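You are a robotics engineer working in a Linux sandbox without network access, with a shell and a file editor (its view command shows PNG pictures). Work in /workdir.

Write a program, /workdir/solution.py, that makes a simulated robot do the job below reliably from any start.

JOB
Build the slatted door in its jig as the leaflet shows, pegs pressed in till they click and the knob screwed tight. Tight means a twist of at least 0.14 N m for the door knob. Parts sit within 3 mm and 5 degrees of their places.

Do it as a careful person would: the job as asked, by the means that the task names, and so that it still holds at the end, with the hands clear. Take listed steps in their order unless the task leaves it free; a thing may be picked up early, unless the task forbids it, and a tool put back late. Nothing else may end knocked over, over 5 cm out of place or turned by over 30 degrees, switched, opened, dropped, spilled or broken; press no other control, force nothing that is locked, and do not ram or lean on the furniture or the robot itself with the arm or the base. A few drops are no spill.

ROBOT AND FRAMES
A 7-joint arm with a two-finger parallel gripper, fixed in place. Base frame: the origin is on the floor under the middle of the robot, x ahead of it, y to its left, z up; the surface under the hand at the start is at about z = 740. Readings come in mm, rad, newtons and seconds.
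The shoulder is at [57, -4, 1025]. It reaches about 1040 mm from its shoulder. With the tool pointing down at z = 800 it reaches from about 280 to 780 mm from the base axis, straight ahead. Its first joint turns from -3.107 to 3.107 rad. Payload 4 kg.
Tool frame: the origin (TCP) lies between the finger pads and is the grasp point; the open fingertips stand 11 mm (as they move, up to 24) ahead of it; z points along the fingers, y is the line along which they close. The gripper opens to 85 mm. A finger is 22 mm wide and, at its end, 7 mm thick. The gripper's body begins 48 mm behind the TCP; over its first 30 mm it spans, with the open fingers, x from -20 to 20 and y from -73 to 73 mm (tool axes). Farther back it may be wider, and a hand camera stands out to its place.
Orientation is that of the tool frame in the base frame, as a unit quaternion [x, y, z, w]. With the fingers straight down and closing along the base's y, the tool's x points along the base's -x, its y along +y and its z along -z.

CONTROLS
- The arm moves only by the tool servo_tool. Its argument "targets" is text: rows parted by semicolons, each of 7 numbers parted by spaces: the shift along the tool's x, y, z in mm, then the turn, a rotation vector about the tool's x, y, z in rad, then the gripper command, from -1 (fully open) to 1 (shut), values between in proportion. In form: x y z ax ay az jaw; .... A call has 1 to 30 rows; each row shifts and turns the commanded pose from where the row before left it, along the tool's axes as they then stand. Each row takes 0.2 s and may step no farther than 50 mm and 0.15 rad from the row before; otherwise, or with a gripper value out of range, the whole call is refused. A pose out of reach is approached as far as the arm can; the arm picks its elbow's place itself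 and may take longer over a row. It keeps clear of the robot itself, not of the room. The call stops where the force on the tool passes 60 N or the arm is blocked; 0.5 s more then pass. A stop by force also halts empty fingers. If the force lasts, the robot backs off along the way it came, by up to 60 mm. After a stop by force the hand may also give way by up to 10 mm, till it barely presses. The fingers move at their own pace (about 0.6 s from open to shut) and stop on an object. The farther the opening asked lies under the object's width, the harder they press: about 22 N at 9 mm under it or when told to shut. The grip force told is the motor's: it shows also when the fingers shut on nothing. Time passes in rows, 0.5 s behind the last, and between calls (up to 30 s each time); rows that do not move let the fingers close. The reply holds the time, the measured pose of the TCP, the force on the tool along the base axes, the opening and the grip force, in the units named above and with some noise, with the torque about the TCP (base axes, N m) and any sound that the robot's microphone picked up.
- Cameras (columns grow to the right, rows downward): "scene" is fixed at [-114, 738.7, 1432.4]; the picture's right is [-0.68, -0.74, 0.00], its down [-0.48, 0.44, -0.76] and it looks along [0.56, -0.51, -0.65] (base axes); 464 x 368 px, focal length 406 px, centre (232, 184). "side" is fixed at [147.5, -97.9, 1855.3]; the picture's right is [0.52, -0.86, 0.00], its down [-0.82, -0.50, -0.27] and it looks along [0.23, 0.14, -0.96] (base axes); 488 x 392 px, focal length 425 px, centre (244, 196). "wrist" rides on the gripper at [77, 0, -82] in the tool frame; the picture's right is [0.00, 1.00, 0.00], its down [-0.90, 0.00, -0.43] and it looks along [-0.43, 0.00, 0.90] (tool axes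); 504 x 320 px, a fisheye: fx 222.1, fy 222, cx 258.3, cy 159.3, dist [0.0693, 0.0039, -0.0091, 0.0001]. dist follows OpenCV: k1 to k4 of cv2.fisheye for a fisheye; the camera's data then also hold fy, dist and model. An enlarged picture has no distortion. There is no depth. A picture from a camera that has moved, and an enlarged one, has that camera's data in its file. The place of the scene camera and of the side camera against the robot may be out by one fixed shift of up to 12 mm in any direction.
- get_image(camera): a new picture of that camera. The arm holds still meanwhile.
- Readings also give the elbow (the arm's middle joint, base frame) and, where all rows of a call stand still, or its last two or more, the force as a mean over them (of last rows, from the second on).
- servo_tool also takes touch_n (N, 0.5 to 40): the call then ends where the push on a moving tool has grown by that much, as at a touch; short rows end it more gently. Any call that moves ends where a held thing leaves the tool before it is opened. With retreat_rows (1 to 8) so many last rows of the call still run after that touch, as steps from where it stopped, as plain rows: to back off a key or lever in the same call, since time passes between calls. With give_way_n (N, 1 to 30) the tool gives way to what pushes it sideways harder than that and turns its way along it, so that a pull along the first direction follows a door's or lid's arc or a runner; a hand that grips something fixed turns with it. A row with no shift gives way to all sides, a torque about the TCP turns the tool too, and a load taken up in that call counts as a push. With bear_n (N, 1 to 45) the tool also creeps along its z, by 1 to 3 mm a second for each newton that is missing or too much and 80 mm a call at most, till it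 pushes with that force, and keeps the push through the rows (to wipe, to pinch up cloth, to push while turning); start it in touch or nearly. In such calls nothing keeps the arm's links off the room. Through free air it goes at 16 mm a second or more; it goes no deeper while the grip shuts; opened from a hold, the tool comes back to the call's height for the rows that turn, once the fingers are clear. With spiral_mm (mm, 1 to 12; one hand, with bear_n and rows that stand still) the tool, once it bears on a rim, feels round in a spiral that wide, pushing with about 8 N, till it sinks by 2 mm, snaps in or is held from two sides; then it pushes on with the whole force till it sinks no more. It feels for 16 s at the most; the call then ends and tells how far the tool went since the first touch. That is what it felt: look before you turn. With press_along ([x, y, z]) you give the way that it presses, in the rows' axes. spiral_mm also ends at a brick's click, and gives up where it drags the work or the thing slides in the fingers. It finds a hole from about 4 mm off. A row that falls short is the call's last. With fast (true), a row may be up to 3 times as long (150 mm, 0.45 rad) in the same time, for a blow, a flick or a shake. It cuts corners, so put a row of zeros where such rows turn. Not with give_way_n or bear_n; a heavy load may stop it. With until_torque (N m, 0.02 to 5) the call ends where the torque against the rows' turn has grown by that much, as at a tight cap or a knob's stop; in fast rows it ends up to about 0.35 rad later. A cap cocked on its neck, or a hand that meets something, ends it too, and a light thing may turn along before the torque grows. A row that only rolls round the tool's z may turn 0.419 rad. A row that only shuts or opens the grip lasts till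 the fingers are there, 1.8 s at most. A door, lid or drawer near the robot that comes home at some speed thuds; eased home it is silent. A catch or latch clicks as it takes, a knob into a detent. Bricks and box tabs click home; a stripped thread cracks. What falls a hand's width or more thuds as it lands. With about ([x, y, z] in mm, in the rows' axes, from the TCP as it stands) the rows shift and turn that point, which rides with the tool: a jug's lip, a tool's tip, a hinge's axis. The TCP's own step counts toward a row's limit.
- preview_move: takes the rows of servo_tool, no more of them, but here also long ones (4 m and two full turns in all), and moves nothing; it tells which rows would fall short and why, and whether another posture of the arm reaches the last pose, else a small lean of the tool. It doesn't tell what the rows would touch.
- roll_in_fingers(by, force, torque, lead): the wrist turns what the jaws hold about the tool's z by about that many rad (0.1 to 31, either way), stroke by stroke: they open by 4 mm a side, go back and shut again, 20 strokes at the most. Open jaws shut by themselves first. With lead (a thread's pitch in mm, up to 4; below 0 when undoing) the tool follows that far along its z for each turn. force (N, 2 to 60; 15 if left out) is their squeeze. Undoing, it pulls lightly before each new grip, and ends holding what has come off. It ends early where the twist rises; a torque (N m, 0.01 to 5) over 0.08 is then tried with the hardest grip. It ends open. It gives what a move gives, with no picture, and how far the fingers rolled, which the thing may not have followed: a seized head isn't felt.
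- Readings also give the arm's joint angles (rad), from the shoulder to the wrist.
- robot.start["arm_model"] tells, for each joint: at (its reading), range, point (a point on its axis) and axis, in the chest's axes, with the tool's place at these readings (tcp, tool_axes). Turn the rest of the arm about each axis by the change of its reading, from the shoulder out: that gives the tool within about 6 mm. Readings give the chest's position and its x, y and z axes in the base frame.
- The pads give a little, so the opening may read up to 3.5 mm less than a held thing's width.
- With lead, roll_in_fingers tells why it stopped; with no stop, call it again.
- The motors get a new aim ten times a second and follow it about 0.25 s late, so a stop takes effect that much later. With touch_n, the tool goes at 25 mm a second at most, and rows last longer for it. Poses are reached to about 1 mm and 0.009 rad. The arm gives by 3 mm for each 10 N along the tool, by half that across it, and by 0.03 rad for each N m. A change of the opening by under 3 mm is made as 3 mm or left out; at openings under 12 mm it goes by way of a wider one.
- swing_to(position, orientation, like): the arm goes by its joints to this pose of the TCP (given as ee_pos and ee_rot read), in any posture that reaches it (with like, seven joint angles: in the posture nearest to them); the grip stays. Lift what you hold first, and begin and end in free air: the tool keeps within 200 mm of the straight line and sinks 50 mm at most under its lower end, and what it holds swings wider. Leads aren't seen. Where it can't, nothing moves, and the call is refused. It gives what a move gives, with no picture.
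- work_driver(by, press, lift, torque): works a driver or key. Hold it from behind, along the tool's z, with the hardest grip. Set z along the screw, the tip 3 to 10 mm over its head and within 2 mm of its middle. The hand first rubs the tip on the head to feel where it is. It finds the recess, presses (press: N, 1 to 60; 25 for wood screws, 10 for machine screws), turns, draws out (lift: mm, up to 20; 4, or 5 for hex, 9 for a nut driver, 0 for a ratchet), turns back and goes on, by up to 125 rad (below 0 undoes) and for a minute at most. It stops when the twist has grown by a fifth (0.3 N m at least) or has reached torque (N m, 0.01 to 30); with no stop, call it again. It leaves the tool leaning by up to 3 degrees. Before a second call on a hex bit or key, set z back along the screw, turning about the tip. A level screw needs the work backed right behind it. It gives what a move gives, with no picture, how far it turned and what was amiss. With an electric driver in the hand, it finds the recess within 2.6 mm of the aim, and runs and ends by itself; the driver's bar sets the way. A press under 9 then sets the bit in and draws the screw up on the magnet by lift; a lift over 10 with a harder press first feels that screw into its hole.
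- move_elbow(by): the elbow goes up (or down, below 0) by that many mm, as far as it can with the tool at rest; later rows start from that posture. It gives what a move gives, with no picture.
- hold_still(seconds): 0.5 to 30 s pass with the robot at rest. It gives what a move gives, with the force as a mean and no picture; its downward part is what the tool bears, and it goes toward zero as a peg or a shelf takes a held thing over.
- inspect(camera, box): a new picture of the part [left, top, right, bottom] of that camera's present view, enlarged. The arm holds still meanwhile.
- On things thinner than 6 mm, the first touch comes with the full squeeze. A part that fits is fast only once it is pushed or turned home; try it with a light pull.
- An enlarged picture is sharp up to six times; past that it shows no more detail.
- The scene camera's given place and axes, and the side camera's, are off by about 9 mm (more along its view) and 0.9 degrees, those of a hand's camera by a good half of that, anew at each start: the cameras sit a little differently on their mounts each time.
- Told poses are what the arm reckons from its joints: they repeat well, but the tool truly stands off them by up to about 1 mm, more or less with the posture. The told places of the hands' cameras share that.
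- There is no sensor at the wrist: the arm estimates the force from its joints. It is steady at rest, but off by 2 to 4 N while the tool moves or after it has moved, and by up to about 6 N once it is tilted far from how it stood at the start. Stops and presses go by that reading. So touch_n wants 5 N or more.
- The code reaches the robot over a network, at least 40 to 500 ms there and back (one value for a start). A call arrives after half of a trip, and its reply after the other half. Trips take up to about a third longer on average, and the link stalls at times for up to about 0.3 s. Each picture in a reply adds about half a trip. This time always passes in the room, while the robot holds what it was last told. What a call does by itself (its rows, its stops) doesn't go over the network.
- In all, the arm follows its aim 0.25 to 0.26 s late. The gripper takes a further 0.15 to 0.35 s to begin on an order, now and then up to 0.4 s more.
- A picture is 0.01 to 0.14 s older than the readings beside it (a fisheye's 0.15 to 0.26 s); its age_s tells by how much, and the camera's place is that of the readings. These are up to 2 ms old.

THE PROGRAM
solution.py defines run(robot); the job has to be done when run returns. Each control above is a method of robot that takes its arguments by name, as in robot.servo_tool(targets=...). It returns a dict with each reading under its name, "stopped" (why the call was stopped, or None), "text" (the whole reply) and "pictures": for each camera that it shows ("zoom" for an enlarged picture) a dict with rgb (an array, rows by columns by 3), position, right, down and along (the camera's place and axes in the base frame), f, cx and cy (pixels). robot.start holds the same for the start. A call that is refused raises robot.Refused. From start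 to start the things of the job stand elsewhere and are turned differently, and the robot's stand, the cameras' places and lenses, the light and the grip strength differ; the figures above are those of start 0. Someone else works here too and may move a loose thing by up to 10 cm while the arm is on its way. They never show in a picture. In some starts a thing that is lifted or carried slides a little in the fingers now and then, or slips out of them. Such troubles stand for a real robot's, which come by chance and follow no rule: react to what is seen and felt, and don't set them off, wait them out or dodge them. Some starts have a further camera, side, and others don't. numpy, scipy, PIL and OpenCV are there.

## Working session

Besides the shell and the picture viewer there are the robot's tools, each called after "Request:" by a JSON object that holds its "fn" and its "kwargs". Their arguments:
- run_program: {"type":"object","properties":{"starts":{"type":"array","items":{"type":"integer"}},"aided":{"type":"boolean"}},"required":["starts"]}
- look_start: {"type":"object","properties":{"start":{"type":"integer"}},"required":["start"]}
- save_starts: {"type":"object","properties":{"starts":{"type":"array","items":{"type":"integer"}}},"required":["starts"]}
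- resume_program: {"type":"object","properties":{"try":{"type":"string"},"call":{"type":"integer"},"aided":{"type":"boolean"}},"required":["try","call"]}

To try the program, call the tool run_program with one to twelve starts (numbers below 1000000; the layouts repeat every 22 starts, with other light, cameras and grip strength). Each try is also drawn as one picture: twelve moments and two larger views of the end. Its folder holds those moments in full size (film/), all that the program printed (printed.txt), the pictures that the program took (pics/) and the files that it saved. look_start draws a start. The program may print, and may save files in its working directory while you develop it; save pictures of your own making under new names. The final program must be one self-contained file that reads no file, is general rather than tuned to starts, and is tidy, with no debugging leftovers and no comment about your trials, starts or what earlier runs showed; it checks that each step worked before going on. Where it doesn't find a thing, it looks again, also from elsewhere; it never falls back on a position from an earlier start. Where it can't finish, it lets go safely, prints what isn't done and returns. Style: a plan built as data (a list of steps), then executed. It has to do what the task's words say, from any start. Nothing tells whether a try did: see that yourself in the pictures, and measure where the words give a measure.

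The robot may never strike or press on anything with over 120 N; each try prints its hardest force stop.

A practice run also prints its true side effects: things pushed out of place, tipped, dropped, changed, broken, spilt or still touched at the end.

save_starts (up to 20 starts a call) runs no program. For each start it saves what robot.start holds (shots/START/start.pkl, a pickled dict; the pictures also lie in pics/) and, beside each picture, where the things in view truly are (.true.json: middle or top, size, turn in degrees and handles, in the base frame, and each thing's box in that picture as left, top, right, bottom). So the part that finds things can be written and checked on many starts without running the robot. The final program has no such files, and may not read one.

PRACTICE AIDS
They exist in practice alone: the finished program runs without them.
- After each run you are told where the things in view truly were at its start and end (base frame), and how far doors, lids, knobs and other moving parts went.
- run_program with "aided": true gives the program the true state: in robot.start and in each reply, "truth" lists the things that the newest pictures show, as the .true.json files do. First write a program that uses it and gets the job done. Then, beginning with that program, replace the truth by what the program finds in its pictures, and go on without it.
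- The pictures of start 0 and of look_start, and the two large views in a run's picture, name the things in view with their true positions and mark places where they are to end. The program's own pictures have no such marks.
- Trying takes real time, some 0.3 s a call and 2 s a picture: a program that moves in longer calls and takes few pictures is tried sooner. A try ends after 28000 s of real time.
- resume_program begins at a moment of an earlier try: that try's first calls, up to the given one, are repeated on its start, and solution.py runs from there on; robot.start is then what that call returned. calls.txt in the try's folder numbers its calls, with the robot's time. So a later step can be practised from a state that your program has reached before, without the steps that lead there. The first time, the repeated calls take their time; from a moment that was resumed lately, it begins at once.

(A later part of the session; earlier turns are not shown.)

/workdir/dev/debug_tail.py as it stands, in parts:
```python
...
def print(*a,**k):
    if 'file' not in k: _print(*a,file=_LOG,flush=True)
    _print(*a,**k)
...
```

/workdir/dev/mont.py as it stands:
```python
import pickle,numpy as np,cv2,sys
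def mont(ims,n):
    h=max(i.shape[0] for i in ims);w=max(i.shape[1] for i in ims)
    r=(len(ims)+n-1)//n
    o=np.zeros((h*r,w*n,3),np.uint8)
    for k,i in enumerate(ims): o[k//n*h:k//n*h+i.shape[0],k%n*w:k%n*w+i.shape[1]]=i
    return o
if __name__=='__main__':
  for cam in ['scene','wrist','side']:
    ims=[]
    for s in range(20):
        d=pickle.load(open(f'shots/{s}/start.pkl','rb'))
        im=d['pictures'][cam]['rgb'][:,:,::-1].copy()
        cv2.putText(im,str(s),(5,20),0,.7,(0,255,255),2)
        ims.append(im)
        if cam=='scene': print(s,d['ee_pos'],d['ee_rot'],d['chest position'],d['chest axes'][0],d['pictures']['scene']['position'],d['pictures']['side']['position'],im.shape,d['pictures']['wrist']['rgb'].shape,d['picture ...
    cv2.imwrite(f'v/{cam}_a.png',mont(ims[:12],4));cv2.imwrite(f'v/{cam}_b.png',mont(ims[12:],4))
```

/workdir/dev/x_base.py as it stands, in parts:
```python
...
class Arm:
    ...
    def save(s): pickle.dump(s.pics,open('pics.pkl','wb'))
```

Request:
{"fn": "run_program", "kwargs": {"starts": [76,77,78,79,80,81,82,83,84,85,86,91]}}

```text
start 76: the program ran to its end; ended at 1095 s after 453 calls; force stops 0; side effects: none; picture: runs/037_start76/film.png
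truly, at the start (base frame, mm): knob stile middle [477.0, 273.0, 761.0], turned -1.0 degrees; hinge stile middle [442.0, 357.0, 760.0], turned 0.0 degrees; narrow door rail middle [433.0, 422.0, 755.0], turned -90.0 degrees; wide door rail middle [433.0, 497.0, 755.0], turned -90.0 degrees; door slat middle [576.0, -173.0, 762.0], turned -180.0 degrees; door slat middle [572.0, -208.0, 762.0], turned -180.0 degrees; door slat middle [568.0, -243.0, 762.0], turned -180.0 degrees; door slat middle [564.0, -277.0, 762.0], turned -180.0 degrees; door slat middle [561.0, -312.0, 762.0], turned -180.0 degrees; door slat middle [557.0, -347.0, 762.0], turned -180.0 degrees; door slat middle [553.0, -382.0, 762.0], turned -180.0 degrees; cover strip middle [338.0, -267.0, 745.0], turned -65.0 degrees; cover strip middle [441.0, -274.0, 745.0], turned -91.0 degrees; walnut peg middle [705.0, 317.0, 747.0], turned -112.0 degrees; walnut peg middle [470.0, 567.0, 747.0], turned -142.0 degrees; walnut peg middle [402.0, 216.0, 747.0], turned 36.0 degrees
truly, at the end (base frame, mm): knob stile middle [396.0, 45.0, 772.0], turned -90.0 degrees; hinge stile middle [573.0, 46.0, 771.0], turned -90.0 degrees; narrow door rail middle [483.0, 166.0, 767.0], turned 90.0 degrees; wide door rail middle [484.0, -71.0, 767.0], turned 90.0 degrees; door slat middle [483.0, 128.0, 769.0], turned 90.0 degrees; door slat middle [483.0, 102.0, 769.0], turned 90.0 degrees; door slat middle [483.0, 76.0, 769.0], turned 90.0 degrees; door slat middle [483.0, 50.0, 769.0], turned 90.0 degrees; door slat middle [483.0, 24.0, 769.0], turned 90.0 degrees; door slat middle [483.0, -2.0, 769.0], turned 90.0 degrees; door slat middle [483.0, -28.0, 769.0], turned 90.0 degrees; cover strip middle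 [560.0, 50.0, 787.0], turned -90.0 degrees; cover strip middle [406.0, 50.0, 787.0], turned 90.0 degrees; walnut peg middle [570.0, -70.0, 774.0], turned -89.0 degrees; walnut peg middle [570.0, 167.0, 774.0], turned 109.0 degrees; walnut peg middle [396.0, 166.0, 774.0], turned -19.0 degrees
press in peg 3: the arm stopped short (stopped in row 10: the held thing left the tool; the commanded pose is now the measured one)
The door is built.

start 77: the program ran to its end; ended at 1293 s after 466 calls; force stops 0; side effects: none; picture: runs/037_start77/film.png
truly, at the start (base frame, mm): knob stile middle [534.0, 228.0, 761.0], turned 0.0 degrees; hinge stile middle [531.0, 300.0, 760.0], turned 2.0 degrees; narrow door rail middle [476.0, 375.0, 755.0], turned -91.0 degrees; wide door rail middle [484.0, 445.0, 755.0], turned -93.0 degrees; door slat middle [703.0, -247.0, 762.0], turned 0.0 degrees; door slat middle [695.0, -281.0, 762.0], turned 0.0 degrees; door slat middle [687.0, -315.0, 762.0], turned 0.0 degrees; door slat middle [679.0, -349.0, 762.0], turned 0.0 degrees; door slat middle [671.0, -383.0, 762.0], turned 0.0 degrees; door slat middle [663.0, -417.0, 762.0], turned 0.0 degrees; door slat middle [655.0, -451.0, 762.0], turned 0.0 degrees; cover strip middle [502.0, -340.0, 745.0], turned -78.0 degrees; cover strip middle [413.0, -359.0, 745.0], turned -80.0 degrees; walnut peg middle [663.0, 509.0, 747.0], turned -61.0 degrees; walnut peg middle [603.0, 175.0, 747.0], turned 153.0 degrees; walnut peg middle [747.0, 420.0, 747.0], turned -133.0 degrees
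truly, at the end (base frame, mm): knob stile middle [446.0, -5.0, 772.0], turned -90.0 degrees; hinge stile middle [623.0, -5.0, 771.0], turned -90.0 degrees; narrow door rail middle [533.0, 116.0, 767.0], turned -90.0 degrees; wide door rail middle [533.0, -121.0, 767.0], turned -90.0 degrees; door slat middle [533.0, 78.0, 769.0], turned 90.0 degrees; door slat middle [533.0, 52.0, 769.0], turned 90.0 degrees; door slat middle [533.0, 26.0, 769.0], turned 90.0 degrees; door slat middle [533.0, 0.0, 769.0], turned 90.0 degrees; door slat middle [533.0, -26.0, 769.0], turned 90.0 degrees; door slat middle [533.0, -52.0, 769.0], turned 90.0 degrees; door slat middle [533.0, -78.0, 769.0], turned 90.0 degrees; cover strip middle [456.0, 1.0, 787.0], turned 90.0 degrees; cover strip middle [610.0, 0.0, 787.0], turned 90.0 degrees; walnut peg middle [620.0, -121.0, 774.0], turned -83.0 degrees; walnut peg middle [446.0, 116.0, 774.0], turned -114.0 degrees; walnut peg middle [446.0, -121.0, 774.0], turned -64.0 degrees
put in slat 6: the part did not go in as it was held
put in slat 6: the part did not go in as it was held
The door is built.

start 78: the program ran to its end; ended at 1220 s after 432 calls; force stops 0; side effects: none; picture: runs/037_start78/film.png
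truly, at the start (base frame, mm): knob stile middle [472.0, 266.0, 760.0], turned 1.0 degrees; hinge stile middle [475.0, 342.0, 760.0], turned -2.0 degrees; narrow door rail middle [408.0, 422.0, 755.0], turned -90.0 degrees; wide door rail middle [414.0, 560.0, 755.0], turned -50.0 degrees; door slat middle [575.0, -176.0, 762.0], turned -158.0 degrees; door slat middle [574.0, -211.0, 762.0], turned -158.0 degrees; door slat middle [573.0, -246.0, 762.0], turned -157.0 degrees; door slat middle [572.0, -281.0, 762.0], turned -157.0 degrees; door slat middle [571.0, -316.0, 762.0], turned -157.0 degrees; door slat middle [569.0, -351.0, 762.0], turned -157.0 degrees; door slat middle [568.0, -386.0, 762.0], turned -157.0 degrees; cover strip middle [309.0, -181.0, 745.0], turned 93.0 degrees; cover strip middle [435.0, -284.0, 745.0], turned -100.0 degrees; walnut peg middle [720.0, 407.0, 747.0], turned 27.0 degrees; walnut peg middle [652.0, 301.0, 747.0], turned 124.0 degrees; walnut peg middle [777.0, 326.0, 747.0], turned 63.0 degrees
truly, at the end (base frame, mm): knob stile middle [396.0, 45.0, 773.0], turned -90.0 degrees; hinge stile middle [573.0, 45.0, 771.0], turned -90.0 degrees; narrow door rail middle [483.0, 166.0, 767.0], turned -90.0 degrees; wide door rail middle [483.0, -70.0, 767.0], turned -90.0 degrees; door slat middle [483.0, 128.0, 769.0], turned 90.0 degrees; door slat middle [483.0, 102.0, 769.0], turned 90.0 degrees; door slat middle [483.0, 76.0, 769.0], turned 90.0 degrees; door slat middle [483.0, 50.0, 769.0], turned 90.0 degrees; door slat middle [483.0, 24.0, 769.0], turned 90.0 degrees; door slat middle [484.0, -2.0, 769.0], turned 90.0 degrees; door slat middle [484.0, -28.0, 769.0], turned 90.0 degrees; cover strip middle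 [560.0, 50.0, 787.0], turned -90.0 degrees; cover strip middle [406.0, 51.0, 787.0], turned 90.0 degrees; walnut peg middle [396.0, 166.0, 774.0], turned -11.0 degrees; walnut peg middle [396.0, -71.0, 774.0], turned -58.0 degrees; walnut peg middle [570.0, 166.0, 774.0], turned 160.0 degrees
press in peg 3: the fingers met something
The door is built.

start 79: the program ran to its end; ended at 1077 s after 451 calls; force stops 0; side effects: none; picture: runs/037_start79/film.png
truly, at the start (base frame, mm): knob stile middle [497.0, 184.0, 761.0], turned 2.0 degrees; hinge stile middle [482.0, 255.0, 760.0], turned 0.0 degrees; narrow door rail middle [409.0, 342.0, 755.0], turned -99.0 degrees; wide door rail middle [430.0, 436.0, 755.0], turned -82.0 degrees; door slat middle [549.0, -277.0, 762.0], turned -158.0 degrees; door slat middle [556.0, -312.0, 762.0], turned -158.0 degrees; door slat middle [562.0, -346.0, 762.0], turned -156.0 degrees; door slat middle [568.0, -381.0, 762.0], turned -156.0 degrees; door slat middle [574.0, -415.0, 762.0], turned -156.0 degrees; door slat middle [581.0, -450.0, 762.0], turned -156.0 degrees; door slat middle [587.0, -484.0, 762.0], turned -157.0 degrees; cover strip middle [350.0, -473.0, 745.0], turned 97.0 degrees; cover strip middle [439.0, -527.0, 745.0], turned 93.0 degrees; walnut peg middle [719.0, 378.0, 747.0], turned -114.0 degrees; walnut peg middle [771.0, 229.0, 747.0], turned -27.0 degrees; walnut peg middle [745.0, 137.0, 747.0], turned 72.0 degrees
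truly, at the end (base frame, mm): knob stile middle [396.0, -55.0, 772.0], turned -90.0 degrees; hinge stile middle [573.0, -55.0, 771.0], turned -90.0 degrees; narrow door rail middle [483.0, 66.0, 767.0], turned -90.0 degrees; wide door rail middle [483.0, -171.0, 767.0], turned 90.0 degrees; door slat middle [483.0, 28.0, 769.0], turned 90.0 degrees; door slat middle [484.0, 2.0, 769.0], turned 90.0 degrees; door slat middle [483.0, -24.0, 769.0], turned 90.0 degrees; door slat middle [483.0, -50.0, 769.0], turned 90.0 degrees; door slat middle [483.0, -76.0, 769.0], turned 90.0 degrees; door slat middle [483.0, -102.0, 769.0], turned 90.0 degrees; door slat middle [483.0, -128.0, 769.0], turned 90.0 degrees; cover strip middle [560.0, -50.0, 787.0], turned 90.0 degrees; cover strip middle [406.0, -50.0, 787.0], turned -90.0 degrees; walnut peg middle [397.0, -171.0, 774.0], turned -78.0 degrees; walnut peg middle [570.0, -171.0, 774.0], turned -99.0 degrees; walnut peg middle [570.0, 66.0, 774.0], turned 113.0 degrees
The door is built.

start 80: the program ran to its end; ended at 1136 s after 448 calls; force stops 0; side effects: none; picture: runs/037_start80/film.png
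truly, at the start (base frame, mm): knob stile middle [436.0, 225.0, 761.0], turned 1.0 degrees; hinge stile middle [425.0, 308.0, 760.0], turned 0.0 degrees; narrow door rail middle [374.0, 385.0, 755.0], turned -92.0 degrees; wide door rail middle [391.0, 542.0, 755.0], turned 83.0 degrees; door slat middle [536.0, -207.0, 762.0], turned -94.0 degrees; door slat middle [533.0, -242.0, 762.0], turned -94.0 degrees; door slat middle [531.0, -277.0, 762.0], turned -90.0 degrees; door slat middle [528.0, -312.0, 762.0], turned -90.0 degrees; door slat middle [525.0, -347.0, 762.0], turned -90.0 degrees; door slat middle [523.0, -382.0, 762.0], turned -90.0 degrees; door slat middle [520.0, -417.0, 762.0], turned -91.0 degrees; cover strip middle [366.0, -300.0, 745.0], turned 64.0 degrees; cover strip middle [377.0, -530.0, 745.0], turned -149.0 degrees; walnut peg middle [682.0, 323.0, 747.0], turned 48.0 degrees; walnut peg middle [759.0, 248.0, 747.0], turned -28.0 degrees; walnut peg middle [445.0, 472.0, 747.0], turned 16.0 degrees
truly, at the end (base frame, mm): knob stile middle [346.0, -5.0, 772.0], turned -90.0 degrees; hinge stile middle [523.0, -4.0, 772.0], turned -90.0 degrees; narrow door rail middle [433.0, 116.0, 767.0], turned 90.0 degrees; wide door rail middle [433.0, -121.0, 767.0], turned -90.0 degrees; door slat middle [433.0, 78.0, 769.0], turned 90.0 degrees; door slat middle [433.0, 52.0, 769.0], turned 90.0 degrees; door slat middle [433.0, 26.0, 769.0], turned 90.0 degrees; door slat middle [433.0, 0.0, 769.0], turned 90.0 degrees; door slat middle [433.0, -26.0, 769.0], turned 90.0 degrees; door slat middle [433.0, -52.0, 769.0], turned 90.0 degrees; door slat middle [433.0, -78.0, 769.0], turned 90.0 degrees; cover strip middle [510.0, 0.0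, 787.0], turned 90.0 degrees; cover strip middle [356.0, 0.0, 787.0], turned 90.0 degrees; walnut peg middle [520.0, -120.0, 774.0], turned -108.0 degrees; walnut peg middle [347.0, -121.0, 774.0], turned 65.0 degrees; walnut peg middle [520.0, 117.0, 774.0], turned -101.0 degrees
The door is built.

start 81: the program ran to its end; ended at 1406 s after 515 calls; force stops 0; side effects: none; picture: runs/037_start81/film.png
truly, at the start (base frame, mm): knob stile middle [456.0, 152.0, 761.0], turned 0.0 degrees; hinge stile middle [443.0, 226.0, 760.0], turned -1.0 degrees; narrow door rail middle [445.0, 307.0, 755.0], turned -90.0 degrees; wide door rail middle [395.0, 391.0, 755.0], turned -88.0 degrees; door slat middle [563.0, -313.0, 762.0], turned -158.0 degrees; door slat middle [564.0, -348.0, 762.0], turned -158.0 degrees; door slat middle [565.0, -383.0, 762.0], turned -157.0 degrees; door slat middle [566.0, -418.0, 762.0], turned -157.0 degrees; door slat middle [567.0, -453.0, 762.0], turned -157.0 degrees; door slat middle [568.0, -488.0, 762.0], turned -157.0 degrees; door slat middle [569.0, -523.0, 762.0], turned -157.0 degrees; cover strip middle [439.0, -366.0, 745.0], turned 78.0 degrees; cover strip middle [363.0, -400.0, 745.0], turned -88.0 degrees; walnut peg middle [769.0, 431.0, 747.0], turned -15.0 degrees; walnut peg middle [770.0, 190.0, 747.0], turned -135.0 degrees; walnut peg middle [383.0, 498.0, 747.0], turned -94.0 degrees
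truly, at the end (base frame, mm): knob stile middle [396.0, -55.0, 772.0], turned -90.0 degrees; hinge stile middle [573.0, -55.0, 771.0], turned -90.0 degrees; narrow door rail middle [483.0, 66.0, 767.0], turned -90.0 degrees; wide door rail middle [484.0, -171.0, 767.0], turned -90.0 degrees; door slat middle [483.0, 28.0, 769.0], turned 90.0 degrees; door slat middle [483.0, 2.0, 769.0], turned 90.0 degrees; door slat middle [483.0, -24.0, 769.0], turned 90.0 degrees; door slat middle [483.0, -50.0, 769.0], turned 90.0 degrees; door slat middle [484.0, -76.0, 769.0], turned 90.0 degrees; door slat middle [483.0, -102.0, 769.0], turned 90.0 degrees; door slat middle [483.0, -128.0, 769.0], turned 90.0 degrees; cover strip middle [406.0, -49.0, 787.0], turned -90.0 degrees; cover strip middle [561.0, -50.0, 787.0], turned -90.0 degrees; walnut peg middle [397.0, -171.0, 774.0], turned -5.0 degrees; walnut peg middle [570.0, -171.0, 774.0], turned -120.0 degrees; walnut peg middle [396.0, 66.0, 774.0], turned -11.0 degrees
put in slat 6: the arm stopped short (stopped in row 5: the held thing left the tool; the commanded pose is now the measured one)
put in slat 7: the part did not go in as it was held
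put in slat 7: the part did not go in as it was held
The door is built.

start 82: the program ran to its end; ended at 1001 s after 415 calls; force stops 0; side effects: none; picture: runs/037_start82/film.png
truly, at the start (base frame, mm): knob stile middle [194.0, 479.0, 761.0], turned 43.0 degrees; hinge stile middle [181.0, 583.0, 760.0], turned 45.0 degrees; narrow door rail middle [61.0, 572.0, 755.0], turned -39.0 degrees; wide door rail middle [-4.0, 686.0, 755.0], turned 106.0 degrees; door slat middle [585.0, 297.0, 762.0], turned -46.0 degrees; door slat middle [609.0, 272.0, 762.0], turned -46.0 degrees; door slat middle [634.0, 247.0, 762.0], turned -43.0 degrees; door slat middle [658.0, 222.0, 762.0], turned -43.0 degrees; door slat middle [683.0, 197.0, 762.0], turned -43.0 degrees; door slat middle [707.0, 171.0, 762.0], turned -94.0 degrees; door slat middle [731.0, 146.0, 762.0], turned -112.0 degrees; cover strip middle [495.0, 66.0, 745.0], turned -66.0 degrees; cover strip middle [566.0, 132.0, 745.0], turned -35.0 degrees; walnut peg middle [311.0, 610.0, 747.0], turned 140.0 degrees; walnut peg middle [373.0, 783.0, 747.0], turned 59.0 degrees; walnut peg middle [179.0, 865.0, 747.0], turned 132.0 degrees
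truly, at the end (base frame, mm): knob stile middle [319.0, 312.0, 772.0], turned -45.0 degrees; hinge stile middle [444.0, 437.0, 771.0], turned -45.0 degrees; narrow door rail middle [295.0, 459.0, 767.0], turned -45.0 degrees; wide door rail middle [463.0, 291.0, 767.0], turned 135.0 degrees; door slat middle [322.0, 432.0, 769.0], turned 135.0 degrees; door slat middle [340.0, 413.0, 769.0], turned 135.0 degrees; door slat middle [359.0, 395.0, 769.0], turned 135.0 degrees; door slat middle [377.0, 377.0, 769.0], turned 135.0 degrees; door slat middle [395.0, 358.0, 769.0], turned 135.0 degrees; door slat middle [414.0, 340.0, 769.0], turned 135.0 degrees; door slat middle [432.0, 322.0, 769.0], turned 135.0 degrees; cover strip middle [431.0, 431.0, 787.0], turned 135.0 degrees; cover strip middle [323.0, 322.0, 787.0], turned -45.0 degrees; walnut peg middle [524.0, 353.0, 774.0], turned -64.0 degrees; walnut peg middle [233.0, 397.0, 774.0], turned -5.0 degrees; walnut peg middle [356.0, 521.0, 774.0], turned -34.0 degrees
The door is built.

start 83: the program ran to its end; ended at 1065 s after 441 calls; force stops 0; side effects: none; picture: runs/037_start83/film.png
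truly, at the start (base frame, mm): knob stile middle [430.0, 163.0, 760.0], turned -4.0 degrees; hinge stile middle [449.0, 239.0, 760.0], turned 1.0 degrees; narrow door rail middle [418.0, 319.0, 755.0], turned -92.0 degrees; wide door rail middle [445.0, 386.0, 755.0], turned -88.0 degrees; door slat middle [461.0, -318.0, 762.0], turned -180.0 degrees; door slat middle [472.0, -352.0, 762.0], turned -180.0 degrees; door slat middle [483.0, -385.0, 762.0], turned 0.0 degrees; door slat middle [494.0, -418.0, 762.0], turned 0.0 degrees; door slat middle [505.0, -451.0, 762.0], turned 0.0 degrees; door slat middle [516.0, -484.0, 762.0], turned 0.0 degrees; door slat middle [527.0, -518.0, 762.0], turned 0.0 degrees; cover strip middle [378.0, -553.0, 745.0], turned 96.0 degrees; cover strip middle [326.0, -244.0, 745.0], turned -82.0 degrees; walnut peg middle [550.0, 477.0, 747.0], turned 108.0 degrees; walnut peg middle [618.0, 164.0, 747.0], turned -31.0 degrees; walnut peg middle [681.0, 223.0, 747.0], turned 167.0 degrees
truly, at the end (base frame, mm): knob stile middle [396.0, -55.0, 772.0], turned -90.0 degrees; hinge stile middle [573.0, -55.0, 771.0], turned -90.0 degrees; narrow door rail middle [483.0, 66.0, 767.0], turned 90.0 degrees; wide door rail middle [483.0, -171.0, 767.0], turned -90.0 degrees; door slat middle [483.0, 28.0, 769.0], turned 90.0 degrees; door slat middle [483.0, 2.0, 769.0], turned 90.0 degrees; door slat middle [483.0, -24.0, 769.0], turned 90.0 degrees; door slat middle [483.0, -50.0, 769.0], turned 90.0 degrees; door slat middle [483.0, -76.0, 769.0], turned 90.0 degrees; door slat middle [483.0, -102.0, 769.0], turned 90.0 degrees; door slat middle [483.0, -128.0, 769.0], turned 90.0 degrees; cover strip middle [405.0, -50.0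, 787.0], turned -90.0 degrees; cover strip middle [560.0, -50.0, 787.0], turned -90.0 degrees; walnut peg middle [570.0, 66.0, 774.0], turned -109.0 degrees; walnut peg middle [570.0, -171.0, 774.0], turned -106.0 degrees; walnut peg middle [396.0, 66.0, 774.0], turned -49.0 degrees
The door is built.

start 84: the program ran to its end; ended at 1106 s after 439 calls; force stops 0; side effects: none; picture: runs/037_start84/film.png
truly, at the start (base frame, mm): knob stile middle [412.0, 80.0, 760.0], turned 0.0 degrees; hinge stile middle [476.0, 192.0, 760.0], turned -1.0 degrees; narrow door rail middle [433.0, 272.0, 755.0], turned -90.0 degrees; wide door rail middle [451.0, 416.0, 755.0], turned -37.0 degrees; door slat middle [512.0, -315.0, 762.0], turned -107.0 degrees; door slat middle [509.0, -350.0, 762.0], turned -107.0 degrees; door slat middle [506.0, -385.0, 762.0], turned -94.0 degrees; door slat middle [503.0, -419.0, 762.0], turned -94.0 degrees; door slat middle [500.0, -454.0, 762.0], turned -141.0 degrees; door slat middle [497.0, -489.0, 762.0], turned -157.0 degrees; door slat middle [494.0, -524.0, 762.0], turned -157.0 degrees; cover strip middle [431.0, -629.0, 745.0], turned -148.0 degrees; cover strip middle [338.0, -373.0, 745.0], turned 102.0 degrees; walnut peg middle [700.0, 72.0, 747.0], turned 48.0 degrees; walnut peg middle [746.0, 141.0, 747.0], turned 142.0 degrees; walnut peg middle [637.0, -6.0, 747.0], turned -13.0 degrees
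truly, at the end (base frame, mm): knob stile middle [396.0, -105.0, 772.0], turned -90.0 degrees; hinge stile middle [573.0, -105.0, 772.0], turned -90.0 degrees; narrow door rail middle [483.0, 16.0, 767.0], turned -90.0 degrees; wide door rail middle [483.0, -221.0, 767.0], turned -90.0 degrees; door slat middle [483.0, -22.0, 769.0], turned 90.0 degrees; door slat middle [483.0, -48.0, 769.0], turned 90.0 degrees; door slat middle [483.0, -74.0, 769.0], turned 90.0 degrees; door slat middle [483.0, -100.0, 769.0], turned 90.0 degrees; door slat middle [483.0, -126.0, 769.0], turned 90.0 degrees; door slat middle [483.0, -152.0, 769.0], turned 90.0 degrees; door slat middle [483.0, -178.0, 769.0], turned 90.0 degrees; cover strip middle [406.0, -100.0, 787.0], turned 90.0 degrees; cover strip middle [560.0, -100.0, 787.0], turned 90.0 degrees; walnut peg middle [396.0, 16.0, 774.0], turned -11.0 degrees; walnut peg middle [397.0, -221.0, 774.0], turned -109.0 degrees; walnut peg middle [570.0, -221.0, 774.0], turned -157.0 degrees
The door is built.

start 85: the program ran to its end; ended at 1114 s after 429 calls; force stops 0; side effects: none; picture: runs/037_start85/film.png
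truly, at the start (base frame, mm): knob stile middle [469.0, -88.0, 761.0], turned -48.0 degrees; hinge stile middle [560.0, -59.0, 760.0], turned -45.0 degrees; narrow door rail middle [560.0, 49.0, 755.0], turned -135.0 degrees; wide door rail middle [622.0, 80.0, 755.0], turned -135.0 degrees; door slat middle [139.0, -400.0, 762.0], turned -142.0 degrees; door slat middle [127.0, -433.0, 762.0], turned -142.0 degrees; door slat middle [115.0, -466.0, 762.0], turned -142.0 degrees; door slat middle [104.0, -499.0, 762.0], turned -142.0 degrees; door slat middle [92.0, -532.0, 762.0], turned -142.0 degrees; door slat middle [80.0, -565.0, 762.0], turned -142.0 degrees; door slat middle [69.0, -598.0, 762.0], turned -142.0 degrees; cover strip middle [-91.0, -568.0, 745.0], turned -30.0 degrees; cover strip middle [229.0, -152.0, 745.0], turned -147.0 degrees; walnut peg middle [614.0, -205.0, 747.0], turned 77.0 degrees; walnut peg middle [738.0, 111.0, 747.0], turned 95.0 degrees; walnut peg middle [688.0, 128.0, 747.0], turned 98.0 degrees
truly, at the end (base frame, mm): knob stile middle [276.0, -213.0, 772.0], turned -135.0 degrees; hinge stile middle [402.0, -338.0, 772.0], turned -135.0 degrees; narrow door rail middle [423.0, -189.0, 767.0], turned 45.0 degrees; wide door rail middle [256.0, -357.0, 767.0], turned 45.0 degrees; door slat middle [396.0, -216.0, 769.0], turned 45.0 degrees; door slat middle [378.0, -234.0, 769.0], turned 45.0 degrees; door slat middle [360.0, -252.0, 769.0], turned 45.0 degrees; door slat middle [342.0, -271.0, 769.0], turned 45.0 degrees; door slat middle [323.0, -289.0, 769.0], turned 45.0 degrees; door slat middle [305.0, -308.0, 769.0], turned 45.0 degrees; door slat middle [286.0, -326.0, 769.0], turned 45.0 degrees; cover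 strip middle [287.0, -217.0, 787.0], turned -135.0 degrees; cover strip middle [396.0, -325.0, 787.0], turned -135.0 degrees; walnut peg middle [318.0, -418.0, 774.0], turned 178.0 degrees; walnut peg middle [195.0, -295.0, 774.0], turned -43.0 degrees; walnut peg middle [362.0, -127.0, 774.0], turned -34.0 degrees
The door is built.

start 86: the program ran to its end; ended at 1110 s after 443 calls; force stops 0; side effects: none; picture: runs/037_start86/film.png
truly, at the start (base frame, mm): knob stile middle [231.0, 435.0, 760.0], turned 49.0 degrees; hinge stile middle [223.0, 563.0, 760.0], turned 46.0 degrees; narrow door rail middle [116.0, 585.0, 755.0], turned -43.0 degrees; wide door rail middle [66.0, 630.0, 755.0], turned -45.0 degrees; door slat middle [634.0, 253.0, 762.0], turned 163.0 degrees; door slat middle [666.0, 237.0, 762.0], turned -135.0 degrees; door slat middle [697.0, 222.0, 762.0], turned -135.0 degrees; door slat middle [728.0, 206.0, 762.0], turned -135.0 degrees; door slat middle [760.0, 191.0, 762.0], turned -135.0 degrees; door slat middle [791.0, 175.0, 762.0], turned -135.0 degrees; door slat middle [823.0, 160.0, 762.0], turned -135.0 degrees; cover strip middle [485.0, 61.0, 745.0], turned -34.0 degrees; cover strip middle [617.0, 77.0, 745.0], turned -35.0 degrees; walnut peg middle [44.0, 713.0, 747.0], turned 23.0 degrees; walnut peg middle [59.0, 812.0, 748.0], turned -89.0 degrees; walnut peg middle [450.0, 545.0, 747.0], turned -147.0 degrees
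truly, at the end (base frame, mm): knob stile middle [354.0, 277.0, 772.0], turned -45.0 degrees; hinge stile middle [479.0, 402.0, 772.0], turned -45.0 degrees; narrow door rail middle [330.0, 424.0, 767.0], turned -45.0 degrees; wide door rail middle [498.0, 256.0, 767.0], turned 135.0 degrees; door slat middle [357.0, 396.0, 769.0], turned 135.0 degrees; door slat middle [375.0, 378.0, 769.0], turned 135.0 degrees; door slat middle [394.0, 360.0, 769.0], turned 135.0 degrees; door slat middle [412.0, 341.0, 769.0], turned 135.0 degrees; door slat middle [431.0, 324.0, 769.0], turned 135.0 degrees; door slat middle [449.0, 304.0, 769.0], turned 135.0 degrees; door slat middle [467.0, 286.0, 769.0], turned 135.0 degrees; cover strip middle [467.0, 396.0, 787.0], turned -45.0 degrees; cover strip middle [358.0, 287.0, 787.0], turned 135.0 degrees; walnut peg middle [392.0, 485.0, 774.0], turned 175.0 degrees; walnut peg middle [559.0, 318.0, 774.0], turned -76.0 degrees; walnut peg middle [268.0, 362.0, 774.0], turned 162.0 degrees
The door is built.

start 91: the program ran to its end; ended at 1029 s after 421 calls; force stops 0; side effects: none; picture: runs/037_start91/film.png
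truly, at the start (base frame, mm): knob stile middle [490.0, 175.0, 761.0], turned -4.0 degrees; hinge stile middle [473.0, 251.0, 760.0], turned 0.0 degrees; narrow door rail middle [424.0, 322.0, 755.0], turned -88.0 degrees; wide door rail middle [480.0, 483.0, 755.0], turned 111.0 degrees; door slat middle [610.0, -296.0, 762.0], turned -158.0 degrees; door slat middle [611.0, -331.0, 762.0], turned -158.0 degrees; door slat middle [611.0, -366.0, 762.0], turned -157.0 degrees; door slat middle [611.0, -401.0, 762.0], turned -157.0 degrees; door slat middle [612.0, -436.0, 762.0], turned -157.0 degrees; door slat middle [612.0, -471.0, 762.0], turned -157.0 degrees; door slat middle [613.0, -506.0, 762.0], turned -157.0 degrees; cover strip middle [335.0, -480.0, 745.0], turned 108.0 degrees; cover strip middle [308.0, -265.0, 745.0], turned -96.0 degrees; walnut peg middle [747.0, 372.0, 747.0], turned -2.0 degrees; walnut peg middle [666.0, 295.0, 747.0], turned 69.0 degrees; walnut peg middle [648.0, 458.0, 747.0], turned 31.0 degrees
truly, at the end (base frame, mm): knob stile middle [396.0, -54.0, 772.0], turned -90.0 degrees; hinge stile middle [573.0, -55.0, 772.0], turned -90.0 degrees; narrow door rail middle [483.0, 66.0, 767.0], turned -90.0 degrees; wide door rail middle [483.0, -171.0, 767.0], turned 90.0 degrees; door slat middle [483.0, 28.0, 769.0], turned 90.0 degrees; door slat middle [483.0, 2.0, 769.0], turned 90.0 degrees; door slat middle [483.0, -24.0, 769.0], turned 90.0 degrees; door slat middle [483.0, -50.0, 769.0], turned 90.0 degrees; door slat middle [483.0, -76.0, 769.0], turned 90.0 degrees; door slat middle [483.0, -102.0, 769.0], turned 90.0 degrees; door slat middle [483.0, -128.0, 769.0], turned 90.0 degrees; cover strip middle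 [406.0, -49.0, 787.0], turned 90.0 degrees; cover strip middle [560.0, -50.0, 787.0], turned 90.0 degrees; walnut peg middle [396.0, -170.0, 774.0], turned -79.0 degrees; walnut peg middle [396.0, 67.0, 774.0], turned -41.0 degrees; walnut peg middle [570.0, 66.0, 774.0], turned -71.0 degrees
The door is built.
```

```bash
cd /workdir; cat dev/ends.py; python3 dev/ends.py 037; cmp solution.py dev/final_b.py && cmp solution.py runs/037_start76/solution.py && echo same; for s in 76 77 78 79 80 81 82 83 84 85 86 91; do echo $s $(grep -c roll_in runs/037_start$s/calls.txt); done
```

```text
import sys,glob,cv2,numpy as np
sys.path.insert(0,'/workdir/dev')
from mont import mont
ims=[]
for r in sorted(glob.glob('/workdir/runs/%s_start*'%sys.argv[1]),key=lambda r:int(r.split('start')[1])):
    f=sorted(glob.glob(r+'/pics/*zoom*.png')+glob.glob(r+'/pics/*wrist*.png'))[-1]
    im=cv2.resize(cv2.imread(f),(400,400),interpolation=cv2.INTER_AREA);cv2.putText(im,r.split('/')[-1],(4,18),0,.6,(0,255,255),2);ims.append(im)
cv2.imwrite('/workdir/v/m.png',mont(ims,4))
same
76 4
77 4
78 4
79 4
80 4
81 4
82 4
83 4
84 4
85 4
86 4
91 4
```

View /workdir/v/m.png

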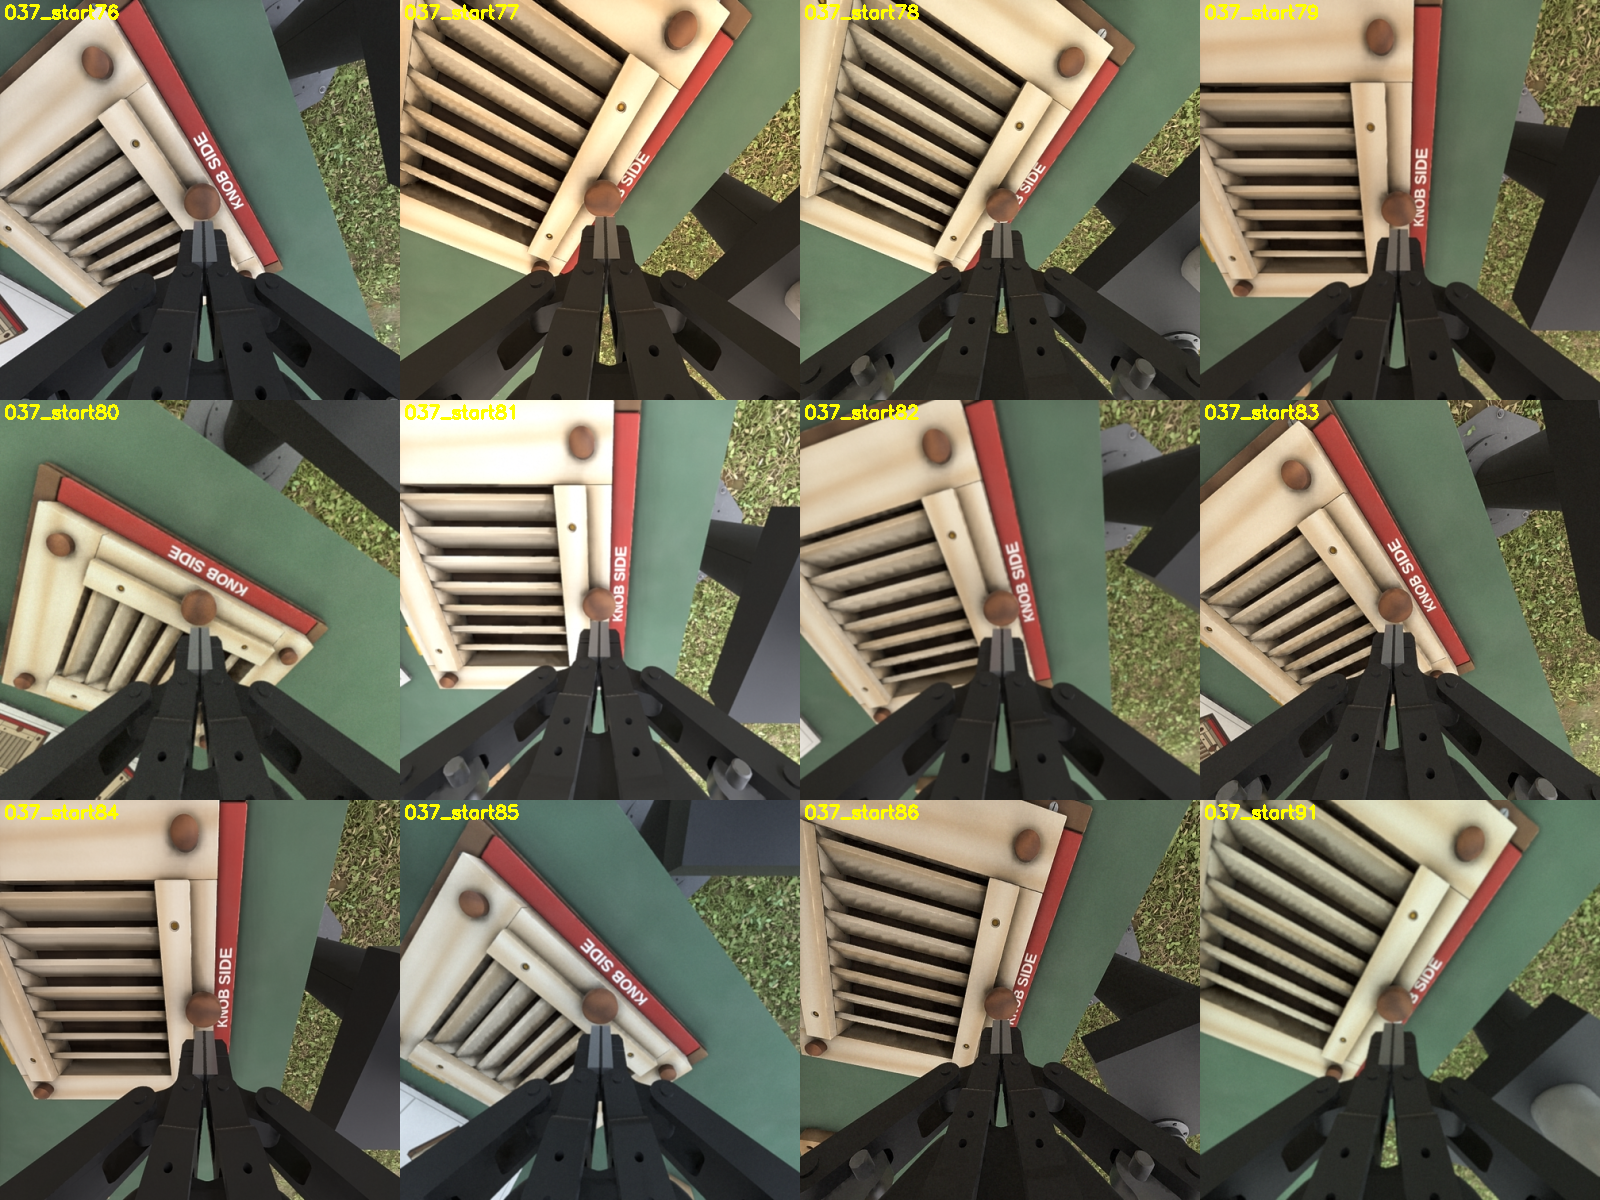

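```bash
cd /workdir; python3 - <<'EOF'
from PIL import Image
import glob
for f in sorted(glob.glob('runs/037_start76/film/*'))[-3:]+['runs/037_start76/film.png']: print(f,Image.open(f).size)
EOF
```

```text
runs/037_start76/film/09_830s.png (640, 400)
runs/037_start76/film/10_964s.png (640, 400)
runs/037_start76/film/11_1095s.png (640, 400)
runs/037_start76/film.png (1280, 1000)
```

View /workdir/runs/037_start81/film.png

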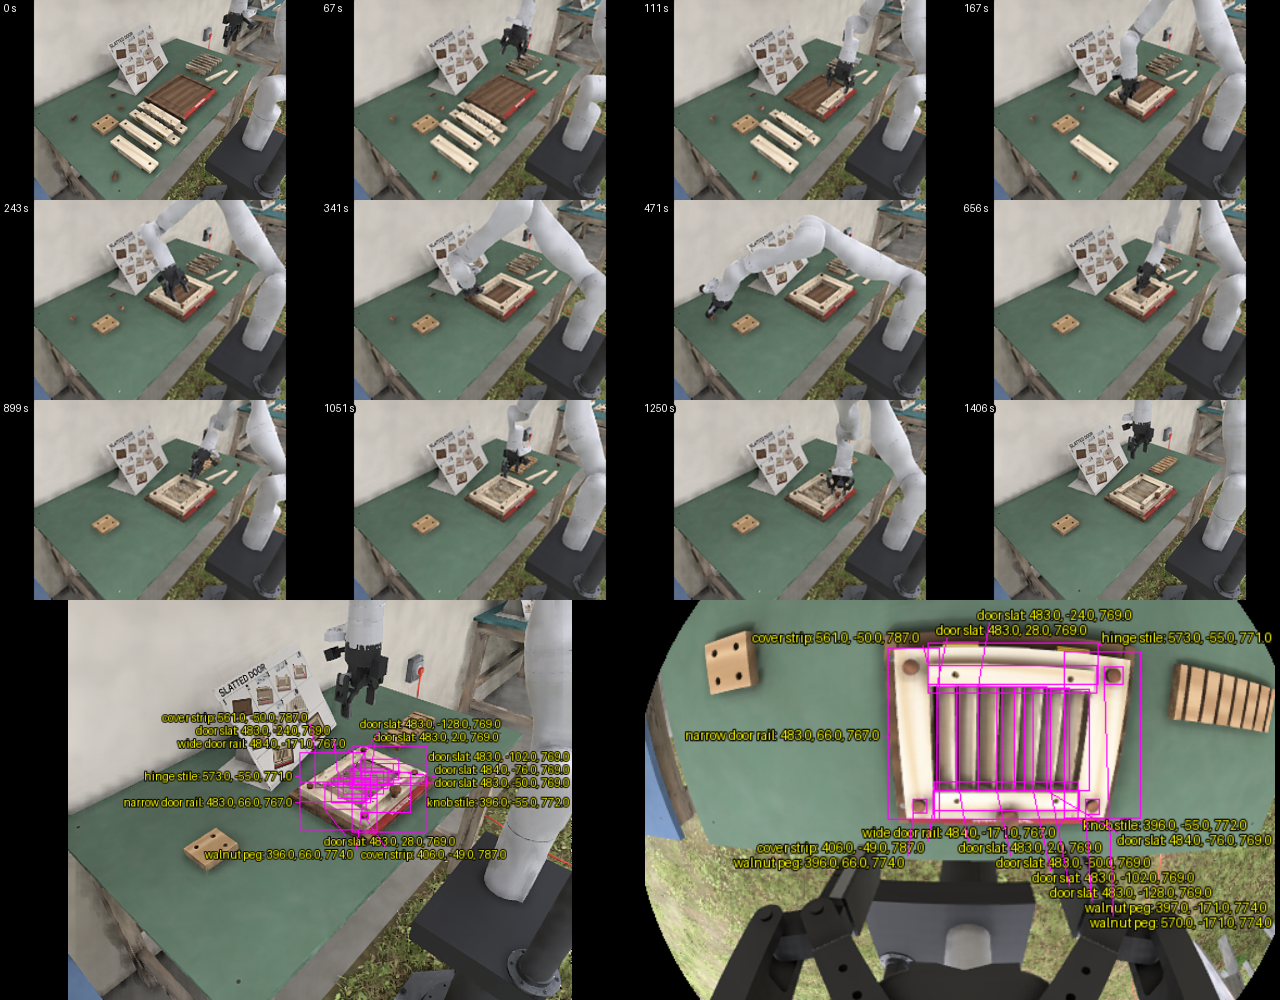

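```bash
cd /workdir; python3 - <<'EOF'
from PIL import Image, ImageDraw
import glob
S=[76,77,78,79,80,81,82,83,84,85,86,91]
im=Image.new('RGB',(1920,1600))
for k,s in enumerate(S):
    a=Image.open(f'runs/037_start{s}/film.png').convert('RGB').crop((640,600,1280,1000));ImageDraw.Draw(a).text((4,4),str(s),fill=(0,255,255))
    im.paste(a,(k%3*640,k//3*400))
im.save('v/m.png')
im=Image.new('RGB',(1920,1600))
for k,s in enumerate(S):
    a=Image.open(sorted(glob.glob(f'runs/037_start{s}/film/*'))[-1]).convert('RGB');ImageDraw.Draw(a).text((4,4),str(s),fill=(0,255,255))
    im.paste(a,(k%3*640,k//3*400))
im.save('v/m2.png')
EOF
```

```text
(no output)
```

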